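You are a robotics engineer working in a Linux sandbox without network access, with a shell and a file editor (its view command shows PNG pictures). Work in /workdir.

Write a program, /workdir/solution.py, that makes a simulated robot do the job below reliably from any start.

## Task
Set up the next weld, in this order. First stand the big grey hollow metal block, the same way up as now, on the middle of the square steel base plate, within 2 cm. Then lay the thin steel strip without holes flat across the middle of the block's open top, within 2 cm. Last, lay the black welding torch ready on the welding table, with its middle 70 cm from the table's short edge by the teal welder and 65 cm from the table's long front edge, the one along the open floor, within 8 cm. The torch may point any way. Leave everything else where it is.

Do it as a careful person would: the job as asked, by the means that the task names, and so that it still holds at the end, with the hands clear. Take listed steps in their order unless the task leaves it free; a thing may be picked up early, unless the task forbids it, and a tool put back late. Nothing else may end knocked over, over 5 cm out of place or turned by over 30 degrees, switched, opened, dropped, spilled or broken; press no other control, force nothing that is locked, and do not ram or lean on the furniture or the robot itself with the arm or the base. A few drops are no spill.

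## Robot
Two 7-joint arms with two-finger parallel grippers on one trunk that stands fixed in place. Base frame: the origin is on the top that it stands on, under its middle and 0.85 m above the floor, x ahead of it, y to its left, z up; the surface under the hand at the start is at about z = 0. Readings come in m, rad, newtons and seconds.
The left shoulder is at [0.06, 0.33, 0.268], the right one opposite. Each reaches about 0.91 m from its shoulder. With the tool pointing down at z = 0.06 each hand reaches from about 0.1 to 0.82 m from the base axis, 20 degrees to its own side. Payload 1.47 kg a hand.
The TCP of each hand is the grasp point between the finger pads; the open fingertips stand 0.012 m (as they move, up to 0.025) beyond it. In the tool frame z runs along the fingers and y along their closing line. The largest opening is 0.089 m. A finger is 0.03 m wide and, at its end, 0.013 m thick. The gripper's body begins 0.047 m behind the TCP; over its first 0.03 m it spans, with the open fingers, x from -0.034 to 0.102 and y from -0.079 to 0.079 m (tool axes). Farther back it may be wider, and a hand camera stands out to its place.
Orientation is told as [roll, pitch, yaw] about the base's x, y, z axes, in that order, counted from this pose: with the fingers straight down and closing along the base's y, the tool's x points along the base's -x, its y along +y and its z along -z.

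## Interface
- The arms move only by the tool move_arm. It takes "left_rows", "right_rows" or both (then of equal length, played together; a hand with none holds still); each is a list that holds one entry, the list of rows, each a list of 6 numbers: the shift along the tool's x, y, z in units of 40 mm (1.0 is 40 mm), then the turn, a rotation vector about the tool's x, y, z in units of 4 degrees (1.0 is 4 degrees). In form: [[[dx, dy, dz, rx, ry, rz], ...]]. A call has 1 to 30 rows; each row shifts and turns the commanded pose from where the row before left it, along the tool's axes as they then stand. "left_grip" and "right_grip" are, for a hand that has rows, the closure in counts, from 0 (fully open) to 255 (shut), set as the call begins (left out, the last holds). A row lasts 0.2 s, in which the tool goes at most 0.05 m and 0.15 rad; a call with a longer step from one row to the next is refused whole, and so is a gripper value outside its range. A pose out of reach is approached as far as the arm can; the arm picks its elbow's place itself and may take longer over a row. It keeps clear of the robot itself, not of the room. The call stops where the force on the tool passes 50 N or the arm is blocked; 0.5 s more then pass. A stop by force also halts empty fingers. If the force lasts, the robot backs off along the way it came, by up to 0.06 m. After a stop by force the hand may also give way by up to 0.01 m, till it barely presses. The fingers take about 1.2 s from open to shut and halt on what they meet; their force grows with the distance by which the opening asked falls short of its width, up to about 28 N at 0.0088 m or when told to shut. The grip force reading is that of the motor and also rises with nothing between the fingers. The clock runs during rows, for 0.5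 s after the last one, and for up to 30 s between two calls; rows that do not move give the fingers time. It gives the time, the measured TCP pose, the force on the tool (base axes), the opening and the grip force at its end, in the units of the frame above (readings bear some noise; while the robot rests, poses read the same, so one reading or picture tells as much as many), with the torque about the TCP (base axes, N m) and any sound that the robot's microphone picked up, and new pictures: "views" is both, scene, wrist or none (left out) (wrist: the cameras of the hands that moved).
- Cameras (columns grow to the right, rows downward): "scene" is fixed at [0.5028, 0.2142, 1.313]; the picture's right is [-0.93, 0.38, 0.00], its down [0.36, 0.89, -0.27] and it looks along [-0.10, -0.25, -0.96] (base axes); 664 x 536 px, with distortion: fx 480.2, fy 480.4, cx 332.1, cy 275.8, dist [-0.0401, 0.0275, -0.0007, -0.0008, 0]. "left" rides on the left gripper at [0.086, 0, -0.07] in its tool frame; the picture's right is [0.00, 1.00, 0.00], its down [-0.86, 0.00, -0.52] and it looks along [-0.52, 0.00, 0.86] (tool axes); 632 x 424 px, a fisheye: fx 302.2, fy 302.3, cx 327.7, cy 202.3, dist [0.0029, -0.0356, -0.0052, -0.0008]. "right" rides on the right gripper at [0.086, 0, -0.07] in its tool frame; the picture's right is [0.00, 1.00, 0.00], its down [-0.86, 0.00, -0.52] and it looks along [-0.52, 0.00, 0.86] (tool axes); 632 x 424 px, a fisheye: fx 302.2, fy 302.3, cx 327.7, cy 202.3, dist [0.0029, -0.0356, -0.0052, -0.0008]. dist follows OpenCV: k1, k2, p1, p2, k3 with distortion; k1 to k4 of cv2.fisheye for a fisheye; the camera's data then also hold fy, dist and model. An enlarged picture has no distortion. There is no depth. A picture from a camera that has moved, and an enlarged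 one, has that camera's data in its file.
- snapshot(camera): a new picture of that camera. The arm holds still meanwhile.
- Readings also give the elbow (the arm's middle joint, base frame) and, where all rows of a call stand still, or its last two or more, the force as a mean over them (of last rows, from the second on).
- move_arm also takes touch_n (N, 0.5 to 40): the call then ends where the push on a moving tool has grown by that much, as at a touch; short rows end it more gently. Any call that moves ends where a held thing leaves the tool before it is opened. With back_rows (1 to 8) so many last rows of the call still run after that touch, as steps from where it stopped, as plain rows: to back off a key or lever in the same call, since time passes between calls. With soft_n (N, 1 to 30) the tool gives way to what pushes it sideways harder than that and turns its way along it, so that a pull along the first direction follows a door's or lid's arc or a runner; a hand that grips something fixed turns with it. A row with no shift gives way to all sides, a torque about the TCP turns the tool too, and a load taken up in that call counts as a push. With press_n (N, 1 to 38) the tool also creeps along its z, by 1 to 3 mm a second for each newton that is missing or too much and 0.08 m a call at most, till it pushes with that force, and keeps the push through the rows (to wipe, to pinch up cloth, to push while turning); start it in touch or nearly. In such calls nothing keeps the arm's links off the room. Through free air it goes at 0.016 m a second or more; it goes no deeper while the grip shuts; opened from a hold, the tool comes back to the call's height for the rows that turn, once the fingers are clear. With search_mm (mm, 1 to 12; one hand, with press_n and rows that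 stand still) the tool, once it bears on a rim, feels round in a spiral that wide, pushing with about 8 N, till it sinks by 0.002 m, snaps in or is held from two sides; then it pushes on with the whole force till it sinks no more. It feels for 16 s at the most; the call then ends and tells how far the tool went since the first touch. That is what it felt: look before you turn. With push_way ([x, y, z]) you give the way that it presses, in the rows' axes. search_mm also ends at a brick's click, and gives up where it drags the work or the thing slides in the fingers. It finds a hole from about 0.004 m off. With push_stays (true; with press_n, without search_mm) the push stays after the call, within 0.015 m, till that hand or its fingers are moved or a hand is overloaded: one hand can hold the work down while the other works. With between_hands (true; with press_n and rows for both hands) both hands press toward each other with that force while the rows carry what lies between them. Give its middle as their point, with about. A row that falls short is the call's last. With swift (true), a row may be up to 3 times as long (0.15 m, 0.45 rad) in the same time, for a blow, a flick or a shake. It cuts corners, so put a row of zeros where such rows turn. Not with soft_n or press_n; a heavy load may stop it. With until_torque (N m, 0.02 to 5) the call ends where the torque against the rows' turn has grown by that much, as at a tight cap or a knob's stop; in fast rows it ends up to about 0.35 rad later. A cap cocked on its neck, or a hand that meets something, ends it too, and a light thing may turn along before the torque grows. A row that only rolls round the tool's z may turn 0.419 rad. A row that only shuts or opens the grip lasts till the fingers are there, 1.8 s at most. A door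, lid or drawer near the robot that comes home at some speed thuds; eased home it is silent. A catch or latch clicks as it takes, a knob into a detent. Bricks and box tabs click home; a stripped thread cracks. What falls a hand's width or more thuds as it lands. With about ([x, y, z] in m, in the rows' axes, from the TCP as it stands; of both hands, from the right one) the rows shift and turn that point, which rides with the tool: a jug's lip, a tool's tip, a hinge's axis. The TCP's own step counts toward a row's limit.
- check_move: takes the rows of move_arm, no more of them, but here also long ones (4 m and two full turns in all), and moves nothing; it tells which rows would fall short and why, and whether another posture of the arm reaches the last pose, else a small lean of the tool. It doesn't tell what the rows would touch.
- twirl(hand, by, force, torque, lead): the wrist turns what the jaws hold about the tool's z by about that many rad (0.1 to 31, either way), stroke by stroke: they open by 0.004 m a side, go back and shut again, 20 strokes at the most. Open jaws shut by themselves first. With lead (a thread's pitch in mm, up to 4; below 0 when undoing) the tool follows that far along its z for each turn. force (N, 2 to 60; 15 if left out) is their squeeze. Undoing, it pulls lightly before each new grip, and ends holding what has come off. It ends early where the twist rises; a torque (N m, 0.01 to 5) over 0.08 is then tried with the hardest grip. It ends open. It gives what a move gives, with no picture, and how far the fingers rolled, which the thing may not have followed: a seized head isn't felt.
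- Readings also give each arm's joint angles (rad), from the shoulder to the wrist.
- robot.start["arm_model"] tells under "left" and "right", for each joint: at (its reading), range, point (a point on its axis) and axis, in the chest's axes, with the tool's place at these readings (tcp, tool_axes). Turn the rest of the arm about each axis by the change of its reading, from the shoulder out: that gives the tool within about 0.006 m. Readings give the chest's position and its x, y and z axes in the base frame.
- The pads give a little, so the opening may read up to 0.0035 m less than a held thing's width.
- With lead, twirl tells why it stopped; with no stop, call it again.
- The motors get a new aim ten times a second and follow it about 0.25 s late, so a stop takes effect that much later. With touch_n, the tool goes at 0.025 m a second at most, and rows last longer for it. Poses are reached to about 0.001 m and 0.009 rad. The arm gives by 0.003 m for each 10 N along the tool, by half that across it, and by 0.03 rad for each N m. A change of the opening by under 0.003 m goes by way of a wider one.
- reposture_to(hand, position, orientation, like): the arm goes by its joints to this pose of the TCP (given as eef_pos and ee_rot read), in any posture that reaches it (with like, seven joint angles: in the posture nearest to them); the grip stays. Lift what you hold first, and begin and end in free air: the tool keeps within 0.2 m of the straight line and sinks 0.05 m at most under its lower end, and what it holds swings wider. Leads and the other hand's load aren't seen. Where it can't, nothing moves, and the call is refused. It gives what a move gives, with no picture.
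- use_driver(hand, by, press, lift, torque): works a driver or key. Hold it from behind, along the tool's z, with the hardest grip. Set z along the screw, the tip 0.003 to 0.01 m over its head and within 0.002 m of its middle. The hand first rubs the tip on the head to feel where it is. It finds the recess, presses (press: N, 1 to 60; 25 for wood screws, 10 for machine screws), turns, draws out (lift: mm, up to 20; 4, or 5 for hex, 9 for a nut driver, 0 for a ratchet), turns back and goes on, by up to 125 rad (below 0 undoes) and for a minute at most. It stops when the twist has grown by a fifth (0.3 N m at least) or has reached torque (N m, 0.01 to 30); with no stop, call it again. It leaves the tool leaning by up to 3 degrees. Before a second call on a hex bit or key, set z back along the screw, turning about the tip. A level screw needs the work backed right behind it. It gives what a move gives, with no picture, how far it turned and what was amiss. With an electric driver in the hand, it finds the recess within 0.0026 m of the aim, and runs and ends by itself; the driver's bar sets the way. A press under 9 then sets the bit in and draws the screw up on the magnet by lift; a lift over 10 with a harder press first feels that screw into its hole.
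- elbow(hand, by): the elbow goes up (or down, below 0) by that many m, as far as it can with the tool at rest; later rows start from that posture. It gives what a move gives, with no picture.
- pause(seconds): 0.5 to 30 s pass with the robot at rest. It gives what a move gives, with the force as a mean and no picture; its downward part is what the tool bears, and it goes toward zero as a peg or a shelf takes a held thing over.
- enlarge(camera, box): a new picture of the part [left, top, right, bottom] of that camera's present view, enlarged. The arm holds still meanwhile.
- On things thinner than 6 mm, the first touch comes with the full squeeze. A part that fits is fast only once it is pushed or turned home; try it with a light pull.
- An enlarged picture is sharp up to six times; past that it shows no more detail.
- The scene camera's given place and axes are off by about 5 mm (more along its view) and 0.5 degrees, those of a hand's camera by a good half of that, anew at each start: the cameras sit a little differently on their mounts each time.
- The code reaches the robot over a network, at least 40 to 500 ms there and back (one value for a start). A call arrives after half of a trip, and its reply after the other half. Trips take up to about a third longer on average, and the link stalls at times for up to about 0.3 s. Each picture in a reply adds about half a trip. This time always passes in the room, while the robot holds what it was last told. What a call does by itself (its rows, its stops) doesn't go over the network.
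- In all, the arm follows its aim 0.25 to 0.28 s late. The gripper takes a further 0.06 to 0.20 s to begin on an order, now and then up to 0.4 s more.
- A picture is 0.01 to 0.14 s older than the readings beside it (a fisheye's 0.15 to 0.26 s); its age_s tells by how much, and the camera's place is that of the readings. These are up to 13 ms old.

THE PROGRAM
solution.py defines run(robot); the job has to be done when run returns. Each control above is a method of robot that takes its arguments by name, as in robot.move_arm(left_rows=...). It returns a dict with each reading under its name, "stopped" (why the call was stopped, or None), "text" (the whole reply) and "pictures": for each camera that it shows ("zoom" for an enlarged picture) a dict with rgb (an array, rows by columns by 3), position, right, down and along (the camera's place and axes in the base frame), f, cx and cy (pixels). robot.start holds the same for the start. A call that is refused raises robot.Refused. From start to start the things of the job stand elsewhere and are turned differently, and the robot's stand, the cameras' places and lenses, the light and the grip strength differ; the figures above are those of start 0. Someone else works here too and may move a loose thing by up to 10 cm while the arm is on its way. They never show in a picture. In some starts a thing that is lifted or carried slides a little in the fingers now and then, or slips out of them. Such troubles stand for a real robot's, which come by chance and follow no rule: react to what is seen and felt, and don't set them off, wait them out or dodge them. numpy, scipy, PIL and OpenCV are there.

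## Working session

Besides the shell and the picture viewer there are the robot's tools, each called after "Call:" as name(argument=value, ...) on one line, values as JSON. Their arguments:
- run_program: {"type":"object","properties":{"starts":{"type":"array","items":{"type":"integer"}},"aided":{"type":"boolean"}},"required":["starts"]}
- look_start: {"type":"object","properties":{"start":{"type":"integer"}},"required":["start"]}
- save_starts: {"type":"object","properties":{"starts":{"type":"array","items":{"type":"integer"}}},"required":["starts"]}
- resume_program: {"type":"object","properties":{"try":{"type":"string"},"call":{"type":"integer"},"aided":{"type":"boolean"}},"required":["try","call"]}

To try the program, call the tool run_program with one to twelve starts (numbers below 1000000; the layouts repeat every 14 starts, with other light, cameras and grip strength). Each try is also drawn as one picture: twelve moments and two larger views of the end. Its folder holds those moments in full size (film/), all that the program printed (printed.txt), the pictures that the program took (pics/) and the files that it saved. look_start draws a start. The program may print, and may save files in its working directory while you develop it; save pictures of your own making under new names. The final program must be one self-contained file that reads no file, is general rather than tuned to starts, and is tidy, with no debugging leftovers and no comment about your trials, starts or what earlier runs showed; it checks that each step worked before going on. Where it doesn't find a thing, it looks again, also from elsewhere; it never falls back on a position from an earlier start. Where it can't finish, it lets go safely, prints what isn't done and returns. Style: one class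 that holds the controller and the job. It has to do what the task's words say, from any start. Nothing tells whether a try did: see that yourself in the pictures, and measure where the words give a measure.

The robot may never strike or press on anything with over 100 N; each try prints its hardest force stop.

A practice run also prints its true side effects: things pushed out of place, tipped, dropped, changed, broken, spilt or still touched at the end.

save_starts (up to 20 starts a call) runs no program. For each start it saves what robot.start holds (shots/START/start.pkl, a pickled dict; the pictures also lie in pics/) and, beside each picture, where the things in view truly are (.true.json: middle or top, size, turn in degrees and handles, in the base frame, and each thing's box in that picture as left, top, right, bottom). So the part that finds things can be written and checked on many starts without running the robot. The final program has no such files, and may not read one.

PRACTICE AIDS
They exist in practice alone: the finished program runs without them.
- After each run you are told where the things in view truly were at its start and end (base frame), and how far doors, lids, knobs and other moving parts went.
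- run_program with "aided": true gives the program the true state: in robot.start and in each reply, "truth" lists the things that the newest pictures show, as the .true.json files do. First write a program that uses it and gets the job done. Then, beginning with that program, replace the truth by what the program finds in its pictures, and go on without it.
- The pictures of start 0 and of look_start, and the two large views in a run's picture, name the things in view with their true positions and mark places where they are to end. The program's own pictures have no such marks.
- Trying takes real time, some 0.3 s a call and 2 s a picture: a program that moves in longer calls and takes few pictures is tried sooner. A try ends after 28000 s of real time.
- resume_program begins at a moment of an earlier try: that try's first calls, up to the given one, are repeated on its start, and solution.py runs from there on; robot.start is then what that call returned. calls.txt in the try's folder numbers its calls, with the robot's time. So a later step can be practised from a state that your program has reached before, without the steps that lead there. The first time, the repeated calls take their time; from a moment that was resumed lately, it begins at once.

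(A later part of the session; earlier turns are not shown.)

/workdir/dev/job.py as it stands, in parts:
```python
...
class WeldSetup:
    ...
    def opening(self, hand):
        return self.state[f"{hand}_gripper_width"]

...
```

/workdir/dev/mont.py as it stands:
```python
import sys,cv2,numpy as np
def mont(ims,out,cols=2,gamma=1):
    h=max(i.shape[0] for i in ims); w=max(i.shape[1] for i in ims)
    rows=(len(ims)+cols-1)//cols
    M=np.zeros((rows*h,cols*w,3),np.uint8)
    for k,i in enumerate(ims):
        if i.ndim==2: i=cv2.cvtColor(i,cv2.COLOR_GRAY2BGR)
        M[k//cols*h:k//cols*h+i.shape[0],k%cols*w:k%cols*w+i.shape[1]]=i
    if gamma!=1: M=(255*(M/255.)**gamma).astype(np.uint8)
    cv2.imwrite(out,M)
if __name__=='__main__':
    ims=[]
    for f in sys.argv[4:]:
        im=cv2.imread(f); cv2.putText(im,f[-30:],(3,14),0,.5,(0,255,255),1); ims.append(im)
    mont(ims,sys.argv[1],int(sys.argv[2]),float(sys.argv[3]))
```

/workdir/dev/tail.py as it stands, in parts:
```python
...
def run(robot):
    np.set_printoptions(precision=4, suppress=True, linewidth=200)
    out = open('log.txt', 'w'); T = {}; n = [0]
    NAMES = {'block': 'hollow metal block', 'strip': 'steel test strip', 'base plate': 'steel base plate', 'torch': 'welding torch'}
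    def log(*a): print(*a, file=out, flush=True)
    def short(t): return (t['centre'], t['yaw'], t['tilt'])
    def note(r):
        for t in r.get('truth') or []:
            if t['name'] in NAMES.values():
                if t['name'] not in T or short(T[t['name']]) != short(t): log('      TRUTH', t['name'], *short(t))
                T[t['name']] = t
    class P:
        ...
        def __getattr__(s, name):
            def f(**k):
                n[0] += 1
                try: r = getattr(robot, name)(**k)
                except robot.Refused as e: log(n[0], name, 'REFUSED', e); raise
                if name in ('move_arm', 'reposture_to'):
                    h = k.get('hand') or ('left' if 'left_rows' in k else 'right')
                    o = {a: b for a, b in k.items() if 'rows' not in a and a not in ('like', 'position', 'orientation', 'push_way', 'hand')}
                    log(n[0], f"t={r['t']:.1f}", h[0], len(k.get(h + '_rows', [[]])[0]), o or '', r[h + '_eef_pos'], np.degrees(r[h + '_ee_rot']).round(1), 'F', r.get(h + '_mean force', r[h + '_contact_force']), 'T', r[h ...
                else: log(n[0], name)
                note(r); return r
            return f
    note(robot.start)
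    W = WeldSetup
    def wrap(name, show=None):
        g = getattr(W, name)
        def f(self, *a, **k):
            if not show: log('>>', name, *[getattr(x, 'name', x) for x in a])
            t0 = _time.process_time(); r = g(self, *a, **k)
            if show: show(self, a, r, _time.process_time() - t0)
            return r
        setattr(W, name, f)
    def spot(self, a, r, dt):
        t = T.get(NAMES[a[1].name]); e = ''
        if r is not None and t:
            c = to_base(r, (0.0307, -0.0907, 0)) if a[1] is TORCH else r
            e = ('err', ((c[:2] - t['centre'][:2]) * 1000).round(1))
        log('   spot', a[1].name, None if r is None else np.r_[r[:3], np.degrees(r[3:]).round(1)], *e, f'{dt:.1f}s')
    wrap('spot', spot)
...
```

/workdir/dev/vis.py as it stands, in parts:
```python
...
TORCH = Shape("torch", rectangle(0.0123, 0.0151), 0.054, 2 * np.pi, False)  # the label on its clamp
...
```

```bash
cd /workdir; grep -v snapshot runs/011_start10/log.txt | sed -n '22,400p' | grep -v 'l [0-9]*  \[' | cut -c1-250 | sed 's/ q \[[^]]*\]//'; grep -n -B3 -A12 'set_down' runs/011_start7/log.txt | tail -22 | cut -c1-200
```

```text
   spot block [ 0.3685  0.0801  0.0966 89.8     0.      0.    ] err [-1.5  0.1] 0.5s
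>> find left base plate
   spot base plate [0.5415 0.3411 0.0043 0.3    0.     0.    ] err [-2.5 -0.9] 2.8s
   spot base plate [ 0.5427  0.3427  0.0099 -0.1     0.      0.    ] err [-1.3  0.7] 0.7s
>> pick block
20 t=34.1 l 1 {'left_grip': 0} [0.5418, 0.3404, 0.1791] [ 0.   0.  90.3] F [-0.04, 0.31, -0.25] T [-0.02, 0.0, 0.03] w 0.0891 
   spot block [ 0.3689  0.0803  0.0964 89.8     0.      0.    ] err [-1.1  0.3] 0.2s
24 t=43.0 l 20 {'touch_n': 5} [0.3686, 0.0797, 0.0633] [ 0.  -0.2 89.9] F [-0.5, -0.2, -0.1] T [-0.01, 0.02, 0.01] w 0.0891 
25 t=44.8 l 1 {'left_grip': 255} [0.369, 0.0803, 0.0642] [-0.1  0.  89.6] F [-0.18, 0.31, 0.99] T [-0.13, 0.5, -0.08] w 0.08 
      TRUTH hollow metal block [0.369, 0.08, 0.048] -90.0 0
      TRUTH hollow metal block [0.369, 0.08, 0.079] -90.0 0
      TRUTH hollow metal block [0.543, 0.342, 0.076] -90.0 0
>> set_down left 0.06050000000000001
28 t=52.4 l 9 {'touch_n': 7} [0.5435, 0.342, 0.0722] [ 0.1  0.1 89.7] F [0.1, -0.2, -8.6] T [-0.01, -0.01, 0.03] w 0.08 stopped in row 8 (left hand): the force on the tool changed by as much as was asked; the co
      TRUTH hollow metal block [0.543, 0.342, 0.056] -90.0 0
>> let_go left 0
29 t=53.4 l 1 {'left_grip': 0} [0.5439, 0.3419, 0.0726] [ 0.   0.1 89.7] F [-0.28, -0.06, -2.0] T [0.01, -0.01, 0.01] w 0.0889 
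      TRUTH hollow metal block [0.544, 0.342, 0.056] -90.0 0
>> find left block
   spot block [ 0.543   0.3425  0.1043 89.5     0.      0.    ] err [-1.   0.5] 0.4s
>> find left base plate
   spot base plate [ 0.5425  0.3427  0.0095 89.9     0.      0.    ] err [-1.5  0.7] 0.7s
>> find left strip
   spot strip [ 0.2001  0.3279  0.0076 89.8     0.      0.    ] err [ 1.1 -3.1] 3.2s
   spot strip [ 0.1974  0.332   0.0038 89.7     0.      0.    ] err [-1.6  1. ] 0.6s
>> drag_strip [0.06 0.33] 0.28
39 t=71.2 l 1 {'left_grip': 255} [0.2906, 0.3266, 0.1786] [ 0.1 -0.1 89.5] F [0.05, 0.09, -0.09] T [0.0, -0.03, 0.02] w 0.0 
      TRUTH steel test strip [0.257, 0.309, 0.003] -96.0 0
   spot strip None 1.4s
43 t=80.1 l 13 {'touch_n': 4} [0.2154, 0.3332, 0.0254] [26.1  0.  90.8] F [-0.6, 1.0, 1.1] T [-0.02, -0.02, -0.02] w 0.0 stopped in row 13 (left hand): the force on the tool changed by as much as was asked; the 
44 t=84.4 l 18 {'press_n': 10} [0.3576, 0.3353, 0.0253] [26.4  0.  90.8] F [-4.4, -0.4, 10.1] T [0.02, 0.13, 0.0] w 0.0 
      TRUTH steel test strip [0.37, 0.291, 0.003] -127.0 0
      TRUTH steel test strip [0.37, 0.291, 0.003] -128.0 0
46 t=88.2 l 1 {'left_grip': 0} [0.4246, 0.3362, 0.1591] [26.   0.  90.7] F [0.08, -0.09, -0.19] T [0.03, 0.02, -0.01] w 0.0886 
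>> find left strip
   spot strip [ 0.369   0.2916  0.0048 52.3     0.      0.    ] err [-1.   0.6] 0.5s
   spot strip [ 0.3693  0.2917  0.0042 52.3     0.      0.    ] err [-0.7  0.7] 0.7s
>> pick strip
52 t=96.6 l 1 {'left_grip': 70} [0.3694, 0.2914, 0.1791] [ 0.2 -0.1 52.4] F [-0.08, -0.17, -0.07] T [0.0, -0.02, -0.03] w 0.0649 
   spot strip [ 0.3698  0.2922  0.0047 52.3     0.      0.    ] err [-0.2  1.2] 0.4s
55 t=101.5 l 9 {'touch_n': 3} [0.3704, 0.291, 0.0201] [-0.2  0.  52.4] F [-0.2, -0.4, 1.5] T [0.02, -0.05, 0.03] w 0.0649 stopped in row 9 (left hand): the force on the tool changed by as much as was asked; the 
57 t=104.7 l 1 {'left_grip': 255} [0.3695, 0.2919, 0.0234] [-0.3  0.  52.4] F [0.14, -0.09, 0.5] T [-0.08, 0.0, 0.04] w 0.05 
      TRUTH steel test strip [0.37, 0.292, 0.003] -128.0 0
      TRUTH steel test strip [0.369, 0.292, 0.131] -128.0 0
      TRUTH steel test strip [0.543, 0.343, 0.129] -91.0 0
>> set_down left 0.1152982840142291
60 t=112.4 l 10 {'touch_n': 3} [0.5429, 0.3425, 0.131] [-0.1  0.2 89.1] F [0.3, 0.0, -2.2] T [-0.02, -0.03, 0.02] w 0.05 stopped in row 8 (left hand): the force on the tool changed by as much as was asked; the c
      TRUTH steel test strip [0.543, 0.343, 0.108] -91.0 0
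>> let_go left 60
61 t=113.6 l 1 {'left_grip': 60} [0.543, 0.3425, 0.131] [-0.1  0.2 89.1] F [-0.24, 0.3, -0.47] T [-0.01, 0.02, -0.01] w 0.0677 
>> find left strip
   spot strip None 1.6s
   spot strip [0.4985 0.2109 0.1149 0.5    0.     0.    ] err [ -44.5 -132.1] 3.9s
   spot strip [ 0.5421  0.3429  0.1093 89.      0.      0.    ] err [-0.9 -0.1] 0.6s
   spot strip None 1.7s
   spot strip [ 0.5424  0.3425  0.1053 89.5    -1.4    -4.7   ] err [-0.6 -0.5] 3.6s
   spot strip None 2.2s
   spot strip None 11.0s
   spot strip [ 0.5427  0.3416  0.1106 89.      0.      0.    ] err [-0.3 -1.4] 3.4s
   spot strip None 1.4s
   spot strip [ 0.5418  0.3431  0.111  89.2     0.      0.    ] err [-1.2  0.1] 3.3s
   spot strip [ 0.5419  0.3424  0.1101 89.2     0.      0.    ] err [-1.1 -0.6] 0.8s
86 t=187.2 r 3  [0.2197, -0.6202, 0.3196] [   0.1    0.  -134.5] F [-0.07, 0.03, 0.0] T [0.02, 0.01, 0.0] w 0.0888 
   recognise_corner [-0.1272 -0.7229  0.0001 -0.002   0.      0.    ]
88 t=189.5 r 6  [0.2806, -0.5497, 0.3205] [   0.     0.1 -109.9] F [0.26, -0.03, -0.04] T [-0.06, 0.01, -0.01] w 0.0888 
   recognise_corner [-0.1279 -0.723   0.0002 -0.0018  0.      0.    ]
   goal [ 0.5238 -0.0242  0.0002]
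>> find right torch
90 t=192.9 r 12  [0.4796, -0.2391, 0.3197] [   0.     0.1 -100.1] F [0.18, 0.33, -0.41] T [0.0, 0.02, -0.01] w 0.0888 
   spot torch [ 0.4004 -0.3013  0.054  81.      0.      0.    ] err [-4.2 -2.1] 0.3s
92 t=197.5 r 17  [0.443, -0.3083, 0.1834] [ -0.2   0.1 171.2] F [0.55, -0.13, -0.13] T [0.0, -0.04, 0.0] w 0.0888 
   spot torch [ 0.4018 -0.2997  0.054  82.2     0.      0.    ] err [-3.2  1.4] 0.1s
94 t=199.1 r 3  [0.4449, -0.3053, 0.1836] [  0.2  -0.2 172.2] F [-0.07, 0.23, 0.21] T [0.02, -0.01, 0.0] w 0.0888 
   spot torch [ 0.402  -0.3001  0.054  81.5     0.      0.    ] err [-2.8 -0.1] 0.1s
96 t=203.4 r 17  [0.4446, -0.3053, 0.1845] [  0.1   0.1 -97.8] F [0.12, 0.23, 0.02] T [-0.01, -0.03, 0.01] w 0.0888 
   spot torch [ 0.4012 -0.3018  0.054  81.2     0.      0.    ] err [-3.5 -2.3] 0.1s
98 t=207.8 r 17  [0.4443, -0.306, 0.1799] [ -0.1   0.  172.2] F [-0.01, -0.01, -0.39] T [0.0, 0.03, 0.03] w 0.0888 
99 t=209.2 r 4  [0.4439, -0.3059, 0.1142] [  0.2   0.1 172.3] F [0.49, -0.2, -0.4] T [0.01, 0.02, -0.03] w 0.0888 
   spot torch [ 0.4011 -0.2999  0.054  81.9     0.      0.    ] err [-3.8  0.7] 0.1s
   fit_mount (array([ 0.0011, -0.0008,  0.0027, -0.0005, -0.0003, -0.    ]), np.float64(0.4270054410234679))
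   mount [ 1.1001 -0.7948  2.684  -0.549  -0.3141 -0.0199]
>> find right torch
101 t=211.0 r 4  [0.4438, -0.3057, 0.1839] [ -0.1   0.2 171.8] F [-0.71, 0.03, 0.55] T [-0.01, 0.01, 0.0] w 0.0888 
   spot torch [ 0.4027 -0.3013  0.054  81.5     0.      0.    ] err [-2.1 -1.3] 0.1s
>> pick torch
103 t=212.6 r 1 {'right_grip': 60} [0.4438, -0.3057, 0.1839] [ -0.1   0.1 171.8] F [-0.07, -0.07, 0.1] T [0.0, 0.02, -0.01] w 0.0681 
104 t=214.3 r 5  [0.4456, -0.3078, 0.0994] [ -0.1  -0.2 171.4] F [0.18, -0.41, -0.16] T [-0.01, -0.02, 0.02] w 0.0681 
   spot torch [ 0.4033 -0.3011  0.054  81.8     0.      0.    ] err [-1.5 -0.7] 0.1s
106 t=218.6 r 17 {'touch_n': 5} [0.4456, -0.3077, 0.0333] [  0.2   0.1 171.9] F [-0.1, 0.8, -0.4] T [0.01, 0.02, -0.03] w 0.0681 
107 t=220.8 r 1 {'right_grip': 255} [0.4457, -0.3076, 0.0335] [  0.1   0.1 171.9] F [-0.37, 0.27, 0.19] T [-0.48, 0.09, -0.17] w 0.0366 
108 t=222.2 r 4  [0.443, -0.3093, 0.0581] [ -0.7   0.1 172.2] F [-0.67, -3.81, -13.64] T [0.43, -0.22, 0.17] w 0.0366 
      TRUTH welding torch [0.496, -0.285, 0.053] -30.0 89
109 t=225.4 r 13  [0.4964, -0.0608, 0.0545] [ -0.1  -0.2 171.7] F [-0.05, -6.93, -14.01] T [0.36, -0.27, 0.32] w 0.0375 
      TRUTH welding torch [0.549, -0.035, 0.049] -28.0 89
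>> set_down right 0.022000000000000002
110 t=227.7 r 9 {'touch_n': 12} [0.4977, -0.0641, 0.0337] [  0.5  -0.5 172. ] F [0.4, -5.1, -8.9] T [0.26, -0.29, 0.09] w 0.0371 stopped in row 8 (right hand): the force on the tool changed by as much as was ask
      TRUTH welding torch [0.55, -0.038, 0.027] -28.0 90
>> let_go right 60
111 t=229.6 r 1 {'right_grip': 60} [0.4976, -0.0642, 0.0336] [  0.5  -0.6 172.2] F [-0.48, -1.23, -1.43] T [-0.02, -0.02, 0.0] w 0.0673 
      TRUTH welding torch [0.549, -0.041, 0.027] -27.0 90
112 t=231.9 r 8  [0.4982, -0.0605, 0.1805] [  0.5  -0.6 171.7] F [0.03, -0.17, 0.22] T [0.01, 0.0, -0.01] w 0.0673 
>> find right torch
113 t=233.1 r 3  [0.4968, -0.0541, 0.1847] [  0.1  -0.2 171.7] F [0.09, 0.1, -0.09] T [0.01, 0.03, -0.01] w 0.0673 
   spot torch [ 0.4537 -0.0647  0.054  85.2     0.      0.    ] err [-2.3 -0.7] 0.1s
116 t=239.1 r 19  [0.2187, -0.6187, 0.3186] [   0.     0.4 -135.2] F [-0.61, -0.23, 0.23] T [-0.03, -0.04, 0.01] w 0.0673 
61-33 t=65.3 l 4  [0.594, 0.3935, 0.233] [-0.1  0.  90.2] F [-0.36, -0.05, 0.16] T [-0.03, 0.0, 0.02] w 0.0887 q [ 0.1  0.2 -0.3  1.7  0.1  1.2 -1.7] 
62-34 snapshot
63-   spot block [0.5964 0.3912 0.1052 0.3    0.     0.    ] err [0.4 0.2] 0.8s
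64->> find left base plate
65-35 t=68.0 l 4  [0.5944, 0.3902, 0.1773] [ 0.2  0.  90.1] F [0.09, -0.36, -0.16] T [0.0, 0.0, 0.0] w 0.0887 q [ 0.1  0.3 -0.2  1.8  0.1  1.  -1.7] 
--
85-      TRUTH steel test strip [0.324, 0.449, 0.133] -90.0 0
86-48 t=96.3 l 14  [0.5973, 0.3934, 0.1499] [ 0.   0.3 90.6] F [0.4, -0.23, -2.67] T [0.0, -0.01, -0.01] w 0.0498 q [ 0.3  0.4 -0.5  1.9  0.2  1.  -1.8] 
87-      TRUTH steel test strip [0.597, 0.392, 0.13] -90.0 1
88:>> set_down left 0.11624631120993396
89-49 t=98.6 l 9 {'touch_n': 3} [0.5959, 0.3924, 0.1282] [ 0.   0.3 90.6] F [0.1, -0.5, -2.6] T [0.02, 0.0, 0.03] w 0.0498 q [ 0.3  0.4 -0.5  1.9  0.2  0.9 -1.8] stopped in row 8 (left hand): the forc
90-      TRUTH steel test strip [0.596, 0.391, 0.108] -89.0 0
91->> let_go left 60
92-50 t=100.0 l 1 {'left_grip': 60} [0.5959, 0.3924, 0.1282] [ 0.   0.3 90.6] F [0.08, 0.01, -0.48] T [0.02, 0.0, 0.03] w 0.0677 q [ 0.3  0.4 -0.5  1.9  0.2  0.9 -1.8] 
93-51 t=101.7 l 5  [0.5959, 0.3937, 0.1811] [ 0.   0.3 90.6] F [0.03, 0.01, 0.21] T [0.01, 0.0, 0.0] w 0.0677 q [ 0.3  0.3 -0.5  1.8  0.2  1.  -1.8] 
94->> find left strip
95-52 t=103.2 l 4  [0.5986, 0.3924, 0.2423] [-0.1 -0.2 90.1] F [-0.11, 0.17, 0.34] T [-0.03, -0.05, 0.01] w 0.0677 q [ 0.3  0.3 -0.5  1.7  0.1  1.2 -1.8] 
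96-53 snapshot
97-   spot strip None 2.0s
98-54 t=108.7 l 12  [0.3765, 0.0776, 0.3211] [-0.1 -0.2 90.1] F [-0.54, -0.43, -0.29] T [0.0, 0.0, -0.02] w 0.0677 q [ 0.7 -0.3 -0.   2.  -0.   1.4 -0.9] 
99-55 snapshot
100-   spot strip None 7.1s
```

```bash
cd /workdir; grep -A1 snapshot runs/011_start10/log.txt | grep -B1 'spot strip' | grep -v '^--' | paste - - | tail -11 | cut -c1-100; A=runs/011_start10/pics; B=runs/011_start7/pics; ls $A | grep png | tr '\n' ' '; python dev/mont.py v/m.png 2 0.9 $B/053_left.png $A/064_left.png $A/066_left.png $A/068_left.png
```

```text
64 snapshot	   spot strip None 1.6s
66 snapshot	   spot strip [0.4985 0.2109 0.1149 0.5    0.     0.    ] err [ -44.5 -132.1] 3.9s
68 snapshot	   spot strip [ 0.5421  0.3429  0.1093 89.      0.      0.    ] err [-0.9 -0.1] 0.6s
70 snapshot	   spot strip None 1.7s
72 snapshot	   spot strip [ 0.5424  0.3425  0.1053 89.5    -1.4    -4.7   ] err [-0.6 -0.5] 3.6s
74 snapshot	   spot strip None 2.2s
76 snapshot	   spot strip None 11.0s
78 snapshot	   spot strip [ 0.5427  0.3416  0.1106 89.      0.      0.    ] err [-0.3 -1.4] 3.4s
80 snapshot	   spot strip None 1.4s
82 snapshot	   spot strip [ 0.5418  0.3431  0.111  89.2     0.      0.    ] err [-1.2  0.1] 3.3s
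84 snapshot	   spot strip [ 0.5419  0.3424  0.1101 89.2     0.      0.    ] err [-1.1 -0.6] 0.8s
000_left.png 000_right.png 000_scene.png 005_left.png 008_left.png 010_left.png 013_left.png 017_left.png 019_left.png 021_left.png 024_left.png 029_left.png 041_left.png 043_left.png 046_left.png 049_left.png 054_left.png 063_left.png 065_left.png 069_left.png 082_left.png 085_left.png 088_left.png 090_left.png 093_left.png 095_left.png 098_left.png 101_left.png 103_left.png 106_left.png 108_left.png 112_right.png 114_right.png 116_right.png 119_right.png 121_right.png 123_right.png 127_right.png 129_right.png 132_right.png 143_right.png [ WARN:0@0.047] global loadsave.cpp:275 findDecoder imread_('runs/011_start10/pics/064_left.png'): can't open/read file: check file path/integrity
[ WARN:0@0.047] global loadsave.cpp:275 findDecoder imread_('runs/011_start10/pics/066_left.png'): can't open/read file: check file path/integrity
[ WARN:0@0.047] global loadsave.cpp:275 findDecoder imread_('runs/011_start10/pics/068_left.png'): can't open/read file: check file path/integrity
Traceback (most recent call last):
  File "/workdir/dev/mont.py", line 15, in <module>
    mont(ims,sys.argv[1],int(sys.argv[2]),float(sys.argv[3]))
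    ~~~~^^^^^^^^^^^^^^^^^^^^^^^^^^^^^^^^^^^^^^^^^^^^^^^^^^^^^
  File "/workdir/dev/mont.py", line 3, in mont
    h=max(i.shape[0] for i in ims); w=max(i.shape[1] for i in ims)
  File "/workdir/dev/mont.py", line 3, in <genexpr>
    h=max(i.shape[0] for i in ims); w=max(i.shape[1] for i in ims)
          ^^^^^^^
AttributeError: 'NoneType' object has no attribute 'shape'
```

View /workdir/v/m.png

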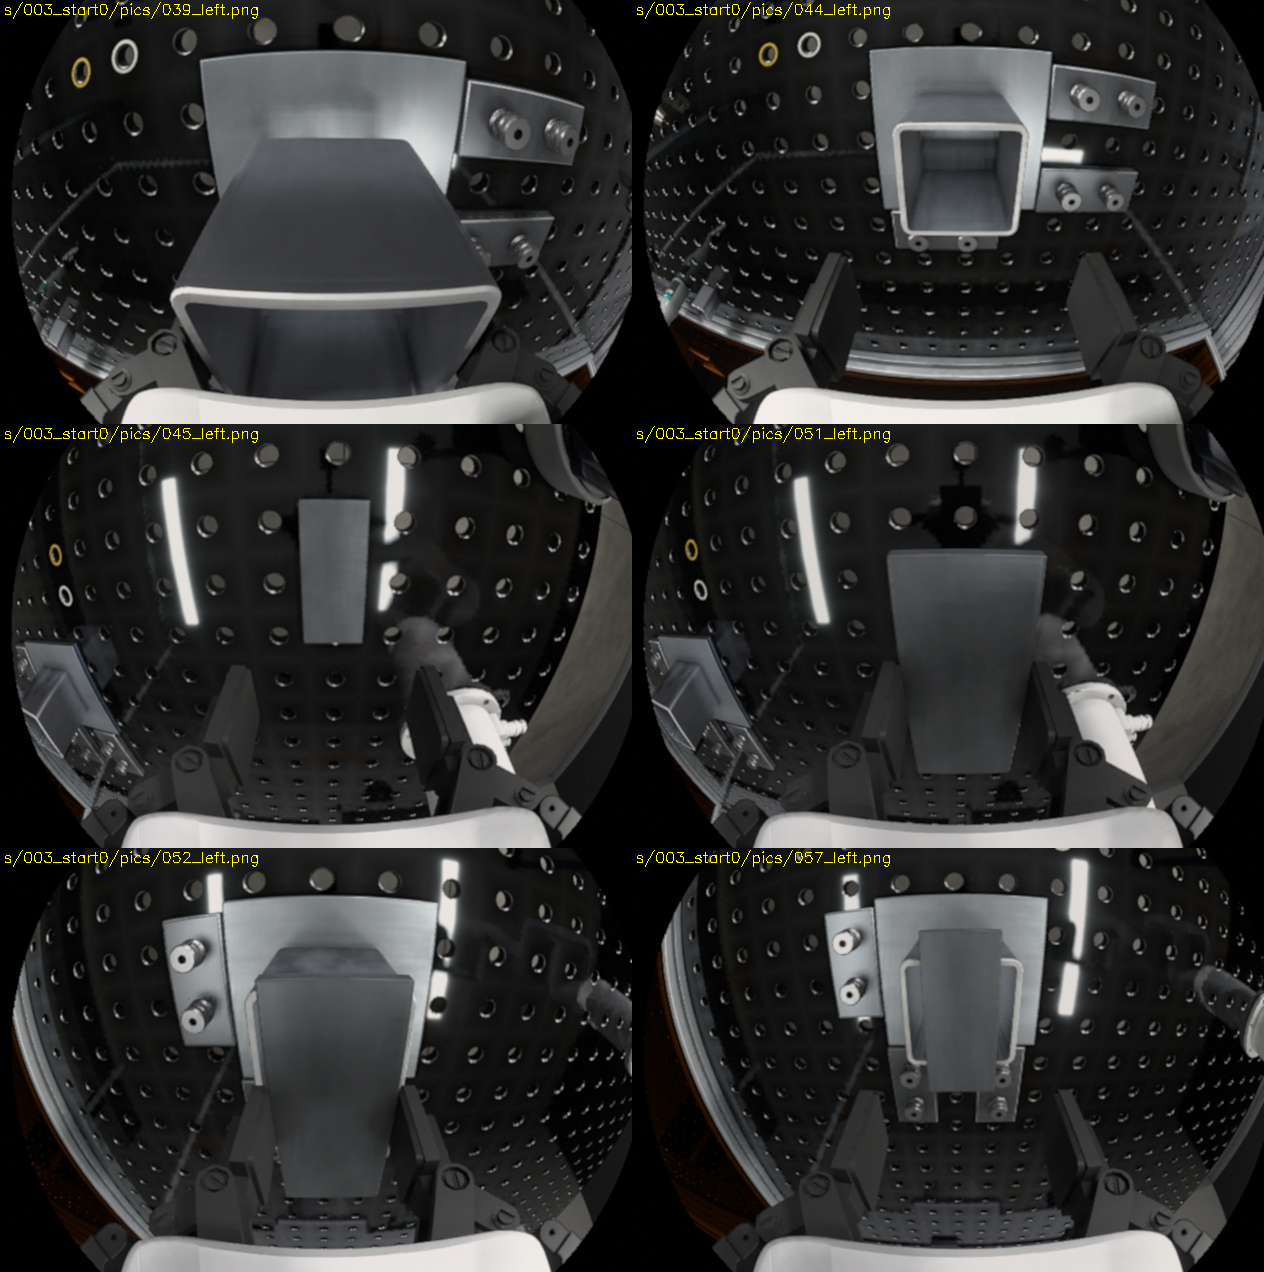

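```bash
cd /workdir; python - <<'E'
s=open('dev/tail.py').read()
s=s.replace("""                else: log(n[0], name)
""","""                else: shots[0] += 1
""")
s=s.replace("T = {}; n = [0]","T = {}; n = [0]; shots = [0]; looks = []")
s=s.replace("""        log('   spot', a[1].name,""","""        h = 'right' if a[1] is TORCH else 'left'
        looks.append(dict(shot=shots[0], shape=a[1].name, area=a[2], mount=self.mount[h].copy(), opening=self.opening(h), places=before[0], result=r, truth=dict(T)))
        _pickle.dump(looks, open('looks.pkl', 'wb'))
        log(f'   spot#{shots[0]}', a[1].name,""")
s=s.replace("""            t0 = _time.process_time(); r = g(self, *a, **k)
""","""            before[0] = {n: p.copy() for n, p in self.places.items()}
            t0 = _time.process_time(); r = g(self, *a, **k)
""")
s=s.replace("    W = WeldSetup\n","    W = WeldSetup; before = [None]\n")
open('dev/tail.py','w').write(s)
E
A=runs/011_start10/pics; B=runs/011_start7/pics; ls $B | grep png | tr '\n' ' '; python dev/mont.py v/m.png 2 0.9 $A/082_left.png $A/085_left.png $A/088_left.png $A/090_left.png $A/054_left.png $B/$(ls $B | grep png | sed -n 18p)
```

```text
000_left.png 000_right.png 000_scene.png 005_left.png 008_left.png 010_left.png 013_left.png 017_left.png 019_left.png 021_left.png 025_left.png 027_left.png 033_left.png 045_left.png 047_left.png 050_left.png 053_left.png 056_left.png 069_left.png 072_left.png 075_left.png 077_left.png 080_left.png 083_left.png 086_left.png 088_left.png 091_left.png 093_left.png 096_left.png 098_left.png 
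```

View /workdir/v/m.png

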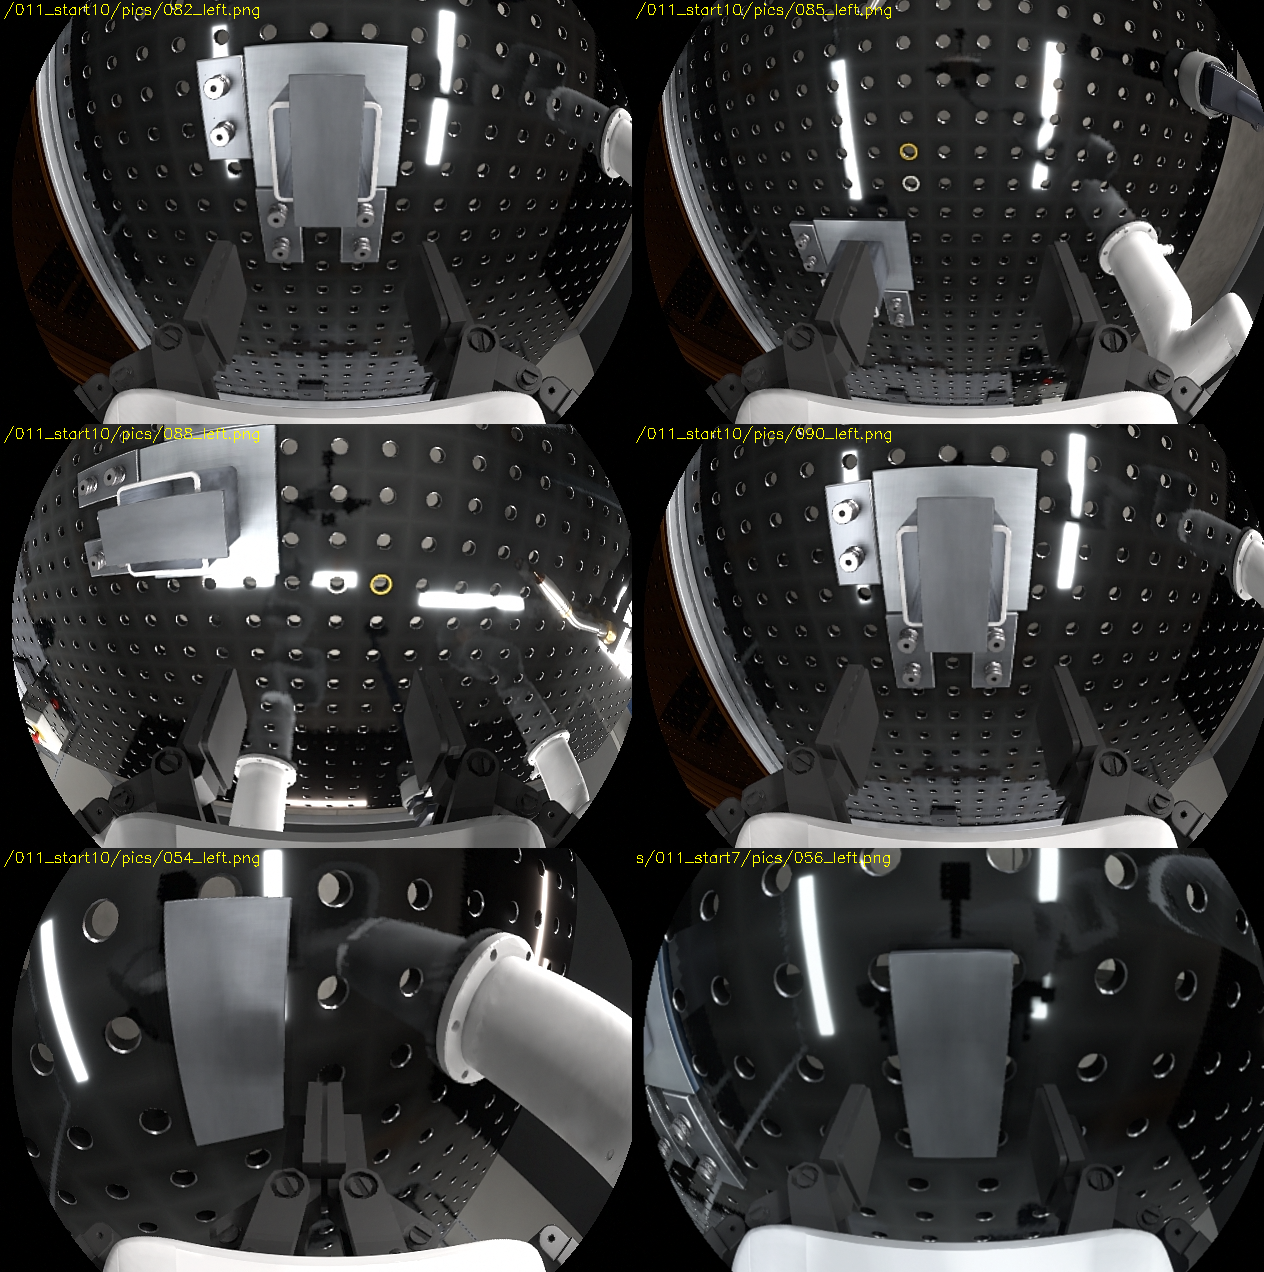

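```bash
cd /workdir/dev; cat build.sh; cat vis.py
```

```text
#!/bin/bash
cd /workdir/dev
if [ "$1" = final ]; then cat vis.py job.py > ../solution.py; else cat vis.py job.py $1 tail.py > ../solution.py; fi
python -c "import ast;ast.parse(open('../solution.py').read())"
"""Sets up the next weld: block on the base plate, strip across the block, torch ready on the table.

Poses are arrays of x, y, z, yaw, pitch, roll in the base frame. A thing's pose is that of the
middle of its top face; a hand's pose is that of its TCP, with zero angles for fingers straight down.
"""

from collections import namedtuple

import cv2
import numpy as np
from scipy import ndimage
from scipy.optimize import least_squares
from scipy.spatial.transform import Rotation

UP = np.array([0.0, 0.0, 1.0])


def rectangle(half_x, half_y, outward=1):
    """A rectangle's sides, each as middle, direction from bright to dark, and half length."""
    return [side for way in (1, -1) for side in ((way * half_x, 0, way * outward, 0, half_y),
                                                 (0, way * half_y, 0, way * outward, half_x))]


# What a thing looks like from above. top: its height when it lies on the table. period: the turn that
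# leaves its look unchanged. plain: it is a blank sheet, which may look darker than its surroundings.
Shape = namedtuple("Shape", "name sides top period plain")
BLOCK = Shape("block", rectangle(0.0397, 0.0397) + rectangle(0.0355, 0.0355, -1), 0.0965, np.pi / 2, False)
STRIP = Shape("strip", rectangle(0.0598, 0.0249), 0.006, np.pi, True)
PLATE = Shape("base plate", rectangle(0.0787, 0.0787), 0.008, np.pi / 2, True)
TORCH = Shape("torch", rectangle(0.0123, 0.0151), 0.054, 2 * np.pi, False)  # the label on its clamp
CORNER = Shape("table corner", [(0, 0.11, 1, 0, 0.11), (0.19, 0, 0, 1, 0.19)], 0.0, 2 * np.pi, False)

Fit = namedtuple("Fit", "pose support visible")

CORNER_AREA = (-0.35, 0.15, -1.05, -0.45)  # x0, x1, y0, y1
MOUNT_PLAY = np.array([0.004, 0.004, 0.008, 0.005, 0.005, 0.005])  # how far a camera may sit off, m and rad


def axes_of(pose):
    return Rotation.from_euler("ZYX", pose[3:]).as_matrix()


def to_base(pose, points):
    """Points given in a pose's own axes, in the base frame."""
    return pose[:3] + np.asarray(points, float) @ axes_of(pose).T


def level(point, height, yaw):
    return np.array([point[0], point[1], height, yaw, 0.0, 0.0])


def nearest_turn(angle, period, wish):
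    """The angle plus whole periods that comes nearest to `wish`."""
    return wish + (angle - wish + period / 2) % period - period / 2


def around(point, radius):
    return point[0] - radius, point[0] + radius, point[1] - radius, point[1] + radius


def level_grid(area, height, step):
    """Points of the level rectangle area = (x0, x1, y0, y1), as rows along x and columns along y."""
    x, y = np.meshgrid(np.arange(area[0], area[1], step), np.arange(area[2], area[3], step), indexing="ij")
    return np.stack([x, y, np.full_like(x, height)], -1)


def fingertip(opening):
    """How far the fingertips stand beyond the TCP."""
    return float(np.interp(opening, [0.033, 0.047, 0.054, 0.065, 0.0745, 0.089],
                           [0.0248, 0.0234, 0.0224, 0.0200, 0.0174, 0.0124]))


def project(picture, points):
    """Pixels of points in a hand's fisheye picture; far outside it for points out of sight."""
    x, y, z = np.moveaxis((points - picture["position"]) @ picture["axes"].T, -1, 0)
    radius = np.hypot(x, y) + 1e-12
    angle = np.arctan2(radius, z)
    scale = angle * np.polyval([*picture["dist"][::-1], 1], angle ** 2) / radius
    pixels = np.stack([picture["f"] * x * scale + picture["cx"], picture["fy"] * y * scale + picture["cy"]], -1)
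    return np.where((angle < 1.05)[..., None], pixels, -1000.0)


def sample(image, pixels):
    pixels = pixels.astype(np.float32)
    return cv2.remap(image, pixels[..., 0], pixels[..., 1], cv2.INTER_LINEAR)


def remount(picture, mount):
    """The picture with its camera shifted and turned by `mount`, in the camera's own axes."""
    axes = picture["axes"]
    return dict(picture, position=picture["position"] + axes.T @ mount[:3],
                axes=Rotation.from_rotvec(mount[3:]).as_matrix() @ axes)


def prepare(raw, opening):
    """Adds to a hand's picture its axes, its grey values and a mask of what the gripper leaves in sight."""
    picture = dict(raw, position=np.array(raw["position"], float),
                   axes=np.array([raw["right"], raw["down"], raw["along"]], float))
    picture["grey"] = cv2.GaussianBlur(raw["rgb"].astype(np.float32).mean(2), (0, 0), 0.7)
    picture["clear"] = clear = np.ones(picture["grey"].shape, np.float32)
    in_tool = dict(picture, position=np.array([0.086, 0, -0.07]),
                   axes=np.array([[0, 1, 0], [-0.856, 0, -0.517], [-0.517, 0, 0.856]]))
    tip = fingertip(opening) + 0.004
    for side in (-1, 1):
        finger = [(x, side * (opening / 2 + y), z) for x in (-0.019, 0.019)
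                  for y, z in ((-0.004, tip), (0.017, tip), (-0.012, -0.045), (0.04, -0.04))]
        cv2.fillConvexPoly(clear, cv2.convexHull(project(in_tool, np.array(finger)).astype(np.int32)), 0)
    clear[int(project(in_tool, np.array([0.034, 0, -0.04]))[1]):] = 0
    return picture


def hide(picture, pose, half_x, half_y, depth):
    """The picture with a box that hangs `depth` below the pose masked out."""
    corners = [(x, y, z) for x in (-half_x, half_x) for y in (-half_y, half_y) for z in (0, -depth)]
    pixels = project(picture, to_base(pose, corners)).astype(np.int32)
    pixels, clear = pixels[pixels[:, 0] > -1000], picture["clear"].copy()
    if len(pixels):
        cv2.fillConvexPoly(clear, cv2.convexHull(pixels), 0)
    return dict(picture, clear=clear)


def trace_edges(picture, shape, pose, reach):
    """Looks within `reach` pixels of points along the shape's sides for their edge.

    Gives the points, the pixels found and the edges' normals there, and the share of sides in sight."""
    sides = np.repeat(np.array(shape.sides, float), 15, 0)
    middles, normals = (np.pad(part, ((0, 0), (0, 1))) for part in (sides[:, :2], sides[:, 2:4]))
    tangents = np.cross(UP, normals)
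    points = middles + tangents * sides[:, 4:] * np.resize(np.linspace(-0.8, 0.8, 15), (len(sides), 1))
    pixels, across, along = (project(picture, to_base(pose, points + 1e-3 * way)) for way in (0, normals, tangents))
    normal = (along - pixels)[:, ::-1] * (1, -1)
    normal *= np.sign(np.sum(normal * (across - pixels), 1))[:, None]
    normal /= np.linalg.norm(normal, axis=1)[:, None] + 1e-9
    offsets = np.arange(-reach - 1, reach + 1.01, 0.25)
    line = pixels[:, None] + offsets[:, None] * normal[:, None]
    grey = np.mean([sample(picture["grey"], line + k * normal[:, None, ::-1] * (1, -1)) for k in (-1, 0, 1)], 0)
    drop = grey[:, :-8] - grey[:, 8:]
    if shape.plain:
        drop = np.maximum(drop, -0.7 * drop)
    contrast = drop / (grey[:, :-8] + grey[:, 8:] + 30)
    offsets = offsets[4:-4]
    peak = (drop == ndimage.maximum_filter1d(drop, 5, axis=1)) & (contrast > 0.015)
    peak[:, [0, -1]] = False
    merit = np.where(peak, np.minimum(contrast, 0.15) * (1 - 0.5 * (offsets / reach) ** 2), 0)
    visible = sample(picture["clear"], pixels[None])[0] > 0.99
    found = visible & (merit.max(1) > 0)
    pixels = pixels + offsets[merit.argmax(1)][:, None] * normal
    return (points[found], pixels[found], normal[found]), visible.mean()


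def misfit(picture, pose, edges):
    """Distances in pixels between traced edges and where the pose puts them."""
    points, pixels, normals = edges
    return np.sum((project(picture, to_base(pose, points)) - pixels) * normals, 1)


def fit_shape(picture, shape, pose, may_tilt=False, reach=0.004):
    """Draws a pose onto the shape's edges; the support is the share of visible sides that then agree."""
    pose = np.array(pose, float)
    stiffness = np.array([10, 10, 60, 1, 6, 6][:6 if may_tilt else 4])
    free = len(stiffness)
    pixels = max(3.0, reach * picture["f"] / np.linalg.norm(pose[:3] - picture["position"]))
    for span in (pixels, max(3.0, pixels / 2), 3.0):
        edges, _ = trace_edges(picture, shape, pose, span)

        def errors(change):
            return np.concatenate([misfit(picture, pose + np.pad(change, (0, 6 - free)), edges), stiffness * change])

        pose[:free] += least_squares(errors, np.zeros(free), loss="cauchy", f_scale=span / 4,
                                     x_scale=1 / stiffness, max_nfev=15).x
    edges, visible = trace_edges(picture, shape, pose, 3.0)
    agreeing = np.sum(np.abs(misfit(picture, pose, edges)) < 1.5)
    return Fit(pose, agreeing / max(1.0, 15 * len(shape.sides) * visible), visible)


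def roughness(picture, shape, pose):
    """The share of a sheet's inside that holds edges, as of holes or pins."""
    half_x, half_y = np.max(shape.sides, 0)[:2] - 0.006
    pixels = project(picture, to_base(pose, level_grid((-half_x, half_x, -half_y, half_y), 0, 0.002)))
    grey = np.log(sample(picture["grey"], pixels) + 20)
    clear = cv2.erode(sample(picture["clear"], pixels), np.ones((3, 3))) > 0.99
    return np.sum((np.hypot(*np.gradient(grey)) > 0.05) & clear) / max(1, clear.sum())


def shape_guesses(picture, shape, area, height, yaws):
    """The level poses within `area` at which the picture best shows the shape's sides, with their scores."""
    sides = np.array(shape.sides, float)
    step = max(0.002, sides[:, 4].max() / 40)
    margin = np.max(np.hypot(sides[:, 0], sides[:, 1]) + sides[:, 4]) + 3 * step
    grid = level_grid(np.add(area, [-margin, margin, -margin, margin]), height, step)
    pixels = project(picture, grid)
    clear = cv2.erode(sample(picture["clear"], pixels), np.ones((5, 5))) > 0.99
    slopes = np.array(np.gradient(cv2.GaussianBlur(np.log(sample(picture["grey"], pixels) + 20), (0, 0), 0.8)))
    strength = np.hypot(*slopes) * clear
    layers = np.dstack([*(slopes * clear / (strength + 0.05)), np.minimum(strength / 0.1, 1)]).astype(np.float32)
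    size = int(np.hypot(*strength.shape))
    best, best_yaw = np.full(strength.shape, -1.0, np.float32), np.zeros(strength.shape)
    for yaw in yaws:
        turn = axes_of(level((0, 0), 0, yaw))[:2, :2]
        warp = np.c_[turn.T, np.array(strength.shape[::-1]) / 2 - turn.T @ (size / 2, size / 2)]
        turned = cv2.warpAffine(layers, warp, (size, size), flags=cv2.INTER_LINEAR | cv2.WARP_INVERSE_MAP)
        responses = []
        for x, y, normal_x, normal_y, half in sides:
            drop = turned[..., :2] @ (turn @ (-normal_x, -normal_y)).astype(np.float32)
            if shape.plain:
                drop = np.maximum(drop, -0.7 * drop)
            length = int(1.8 * half / step) | 1
            window, slack = ((length, 1), (2, 1)) if normal_x else ((1, length), (1, 2))
            response = cv2.dilate(cv2.blur(drop, window), np.ones(slack))
            responses.append(np.roll(response, (-round(x / step), -round(y / step)), (0, 1)))
        score = 0.75 * np.mean(responses, 0) + 0.25 * np.min(responses, 0)
        if shape.plain:
            score -= cv2.blur(turned[..., 2], [int((2 * half - 0.014) / step) | 1 for half in sides.max(0)[1::-1]])
        score = cv2.warpAffine(score, warp, strength.shape[::-1])
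        best_yaw[score > best] = yaw
        best = np.maximum(best, score)
    inside = np.all((grid[..., :2] >= area[::2]) & (grid[..., :2] <= area[1::2]), -1)
    peaks = map(tuple, np.argwhere((best == ndimage.maximum_filter(best, 9)) & inside))
    return [(level(grid[peak], height, best_yaw[peak]), best[peak])
            for peak in sorted(peaks, key=lambda peak: -best[peak])[:3]]


def colours(picture, points):
    """Masks of the red, the brass and the teal among a grid of points."""
    red, green, blue = np.moveaxis(sample(picture["rgb"], project(picture, points)).astype(float), -1, 0)
    return ((red > 90) & (red > 1.5 * green) & (red > 1.5 * blue),
            (red > 70) & (green > 0.6 * red) & (green < red) & (blue < 0.65 * green),
            (green > 35) & (red < 0.65 * green) & (np.abs(blue - green) < 0.3 * green))


def torch_guesses(picture, area):
    """Poses of the torch's label, which lies between a red trigger and a brass nut 12 cm apart."""
    grid = level_grid(np.add(area, [-0.1, 0.1, -0.1, 0.1]), 0.048, 0.002)
    spots = []
    for mask, smallest in zip(colours(picture, grid), (15, 40)):
        labels, count = ndimage.label(ndimage.binary_closing(mask, iterations=3))
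        spots.append([grid[labels == n].mean(0) for n in range(1, count + 1)
                      if smallest < np.sum(labels == n) < 800])
    return [level(trigger + 0.72 * (nut - trigger), TORCH.top, np.arctan2(*(nut - trigger)[1::-1]))
            for trigger in spots[0] for nut in spots[1] if 0.10 < np.linalg.norm(nut - trigger) < 0.14]


def recognise(picture, shape, area, height, last=None):
    """The pose of the thing if the picture shows it within `area` at about that height, else None."""
    if shape is TORCH:
        hints = torch_guesses(picture, area) + ([] if last is None else [last])
        searches = [(around(hint, 0.018), hint[3] + np.radians(np.arange(-16, 17, 4))) for hint in hints]
    else:
        searches = [(area, np.arange(0, shape.period, np.radians(4)))]
    for area, yaws in searches:
        for guess, score in shape_guesses(picture, shape, area, height, yaws):
            pose, support, visible = fit_shape(picture, shape, guess, may_tilt=shape in (BLOCK, STRIP))
            if score < 0.35 * visible or support < 0.82 or visible < 0.5:
                continue
            if shape.plain and roughness(picture, shape, pose) > 0.06:
                continue
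            if np.hypot(*pose[4:]) < np.radians(4):
                pose = fit_shape(picture, shape, level(pose, *pose[2:4])).pose
            if shape is TORCH:
                sight = pose[:3] - picture["position"]
                pose[:3] += sight * (shape.top - pose[2]) / sight[2]
            return pose
    return None


def recognise_corner(picture):
    """The table's corner by the teal welder, with x away from its front edge and y away from its short edge."""
    without_holes = cv2.morphologyEx(picture["grey"], cv2.MORPH_OPEN, np.ones((19, 19)))
    picture = dict(picture, grey=without_holes)
    for guess, score in shape_guesses(picture, CORNER, CORNER_AREA, 0, np.radians(np.arange(-24, 25, 4))):
        pose, support, visible = fit_shape(picture, CORNER, guess, reach=0.015)
        _, _, teal = colours(picture, to_base(pose, level_grid((0, 1, -0.6, 0), 0, 0.01)))
        if score > 0.3 and support > 0.8 and visible > 0.6 and teal.mean() > 0.03:
            return pose
    return None


def fit_mount(shape, sightings):
    """The shift and turn of a camera on its mount that best reconcile its sightings of one thing at rest.

    Also gives the mean misfit of the worst sighting, in pixels."""
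    traces = [(picture, trace_edges(picture, shape, fit_shape(picture, shape, pose).pose, 3.0)[0])
              for picture, pose in sightings]
    last = sightings[-1][1]

    def misfits(guess):
        pose = level(last[:2] + guess[6:8], shape.top, last[3] + guess[8])
        return [misfit(remount(picture, guess[:6]), pose, edges) for picture, edges in traces]

    def errors(guess):
        return np.concatenate([*(0.15 * part for part in misfits(guess)), guess[:6] / MOUNT_PLAY])

    best = least_squares(errors, np.zeros(9), x_scale=0.003).x
    return best[:6], max(np.abs(part).mean() for part in misfits(best))
```

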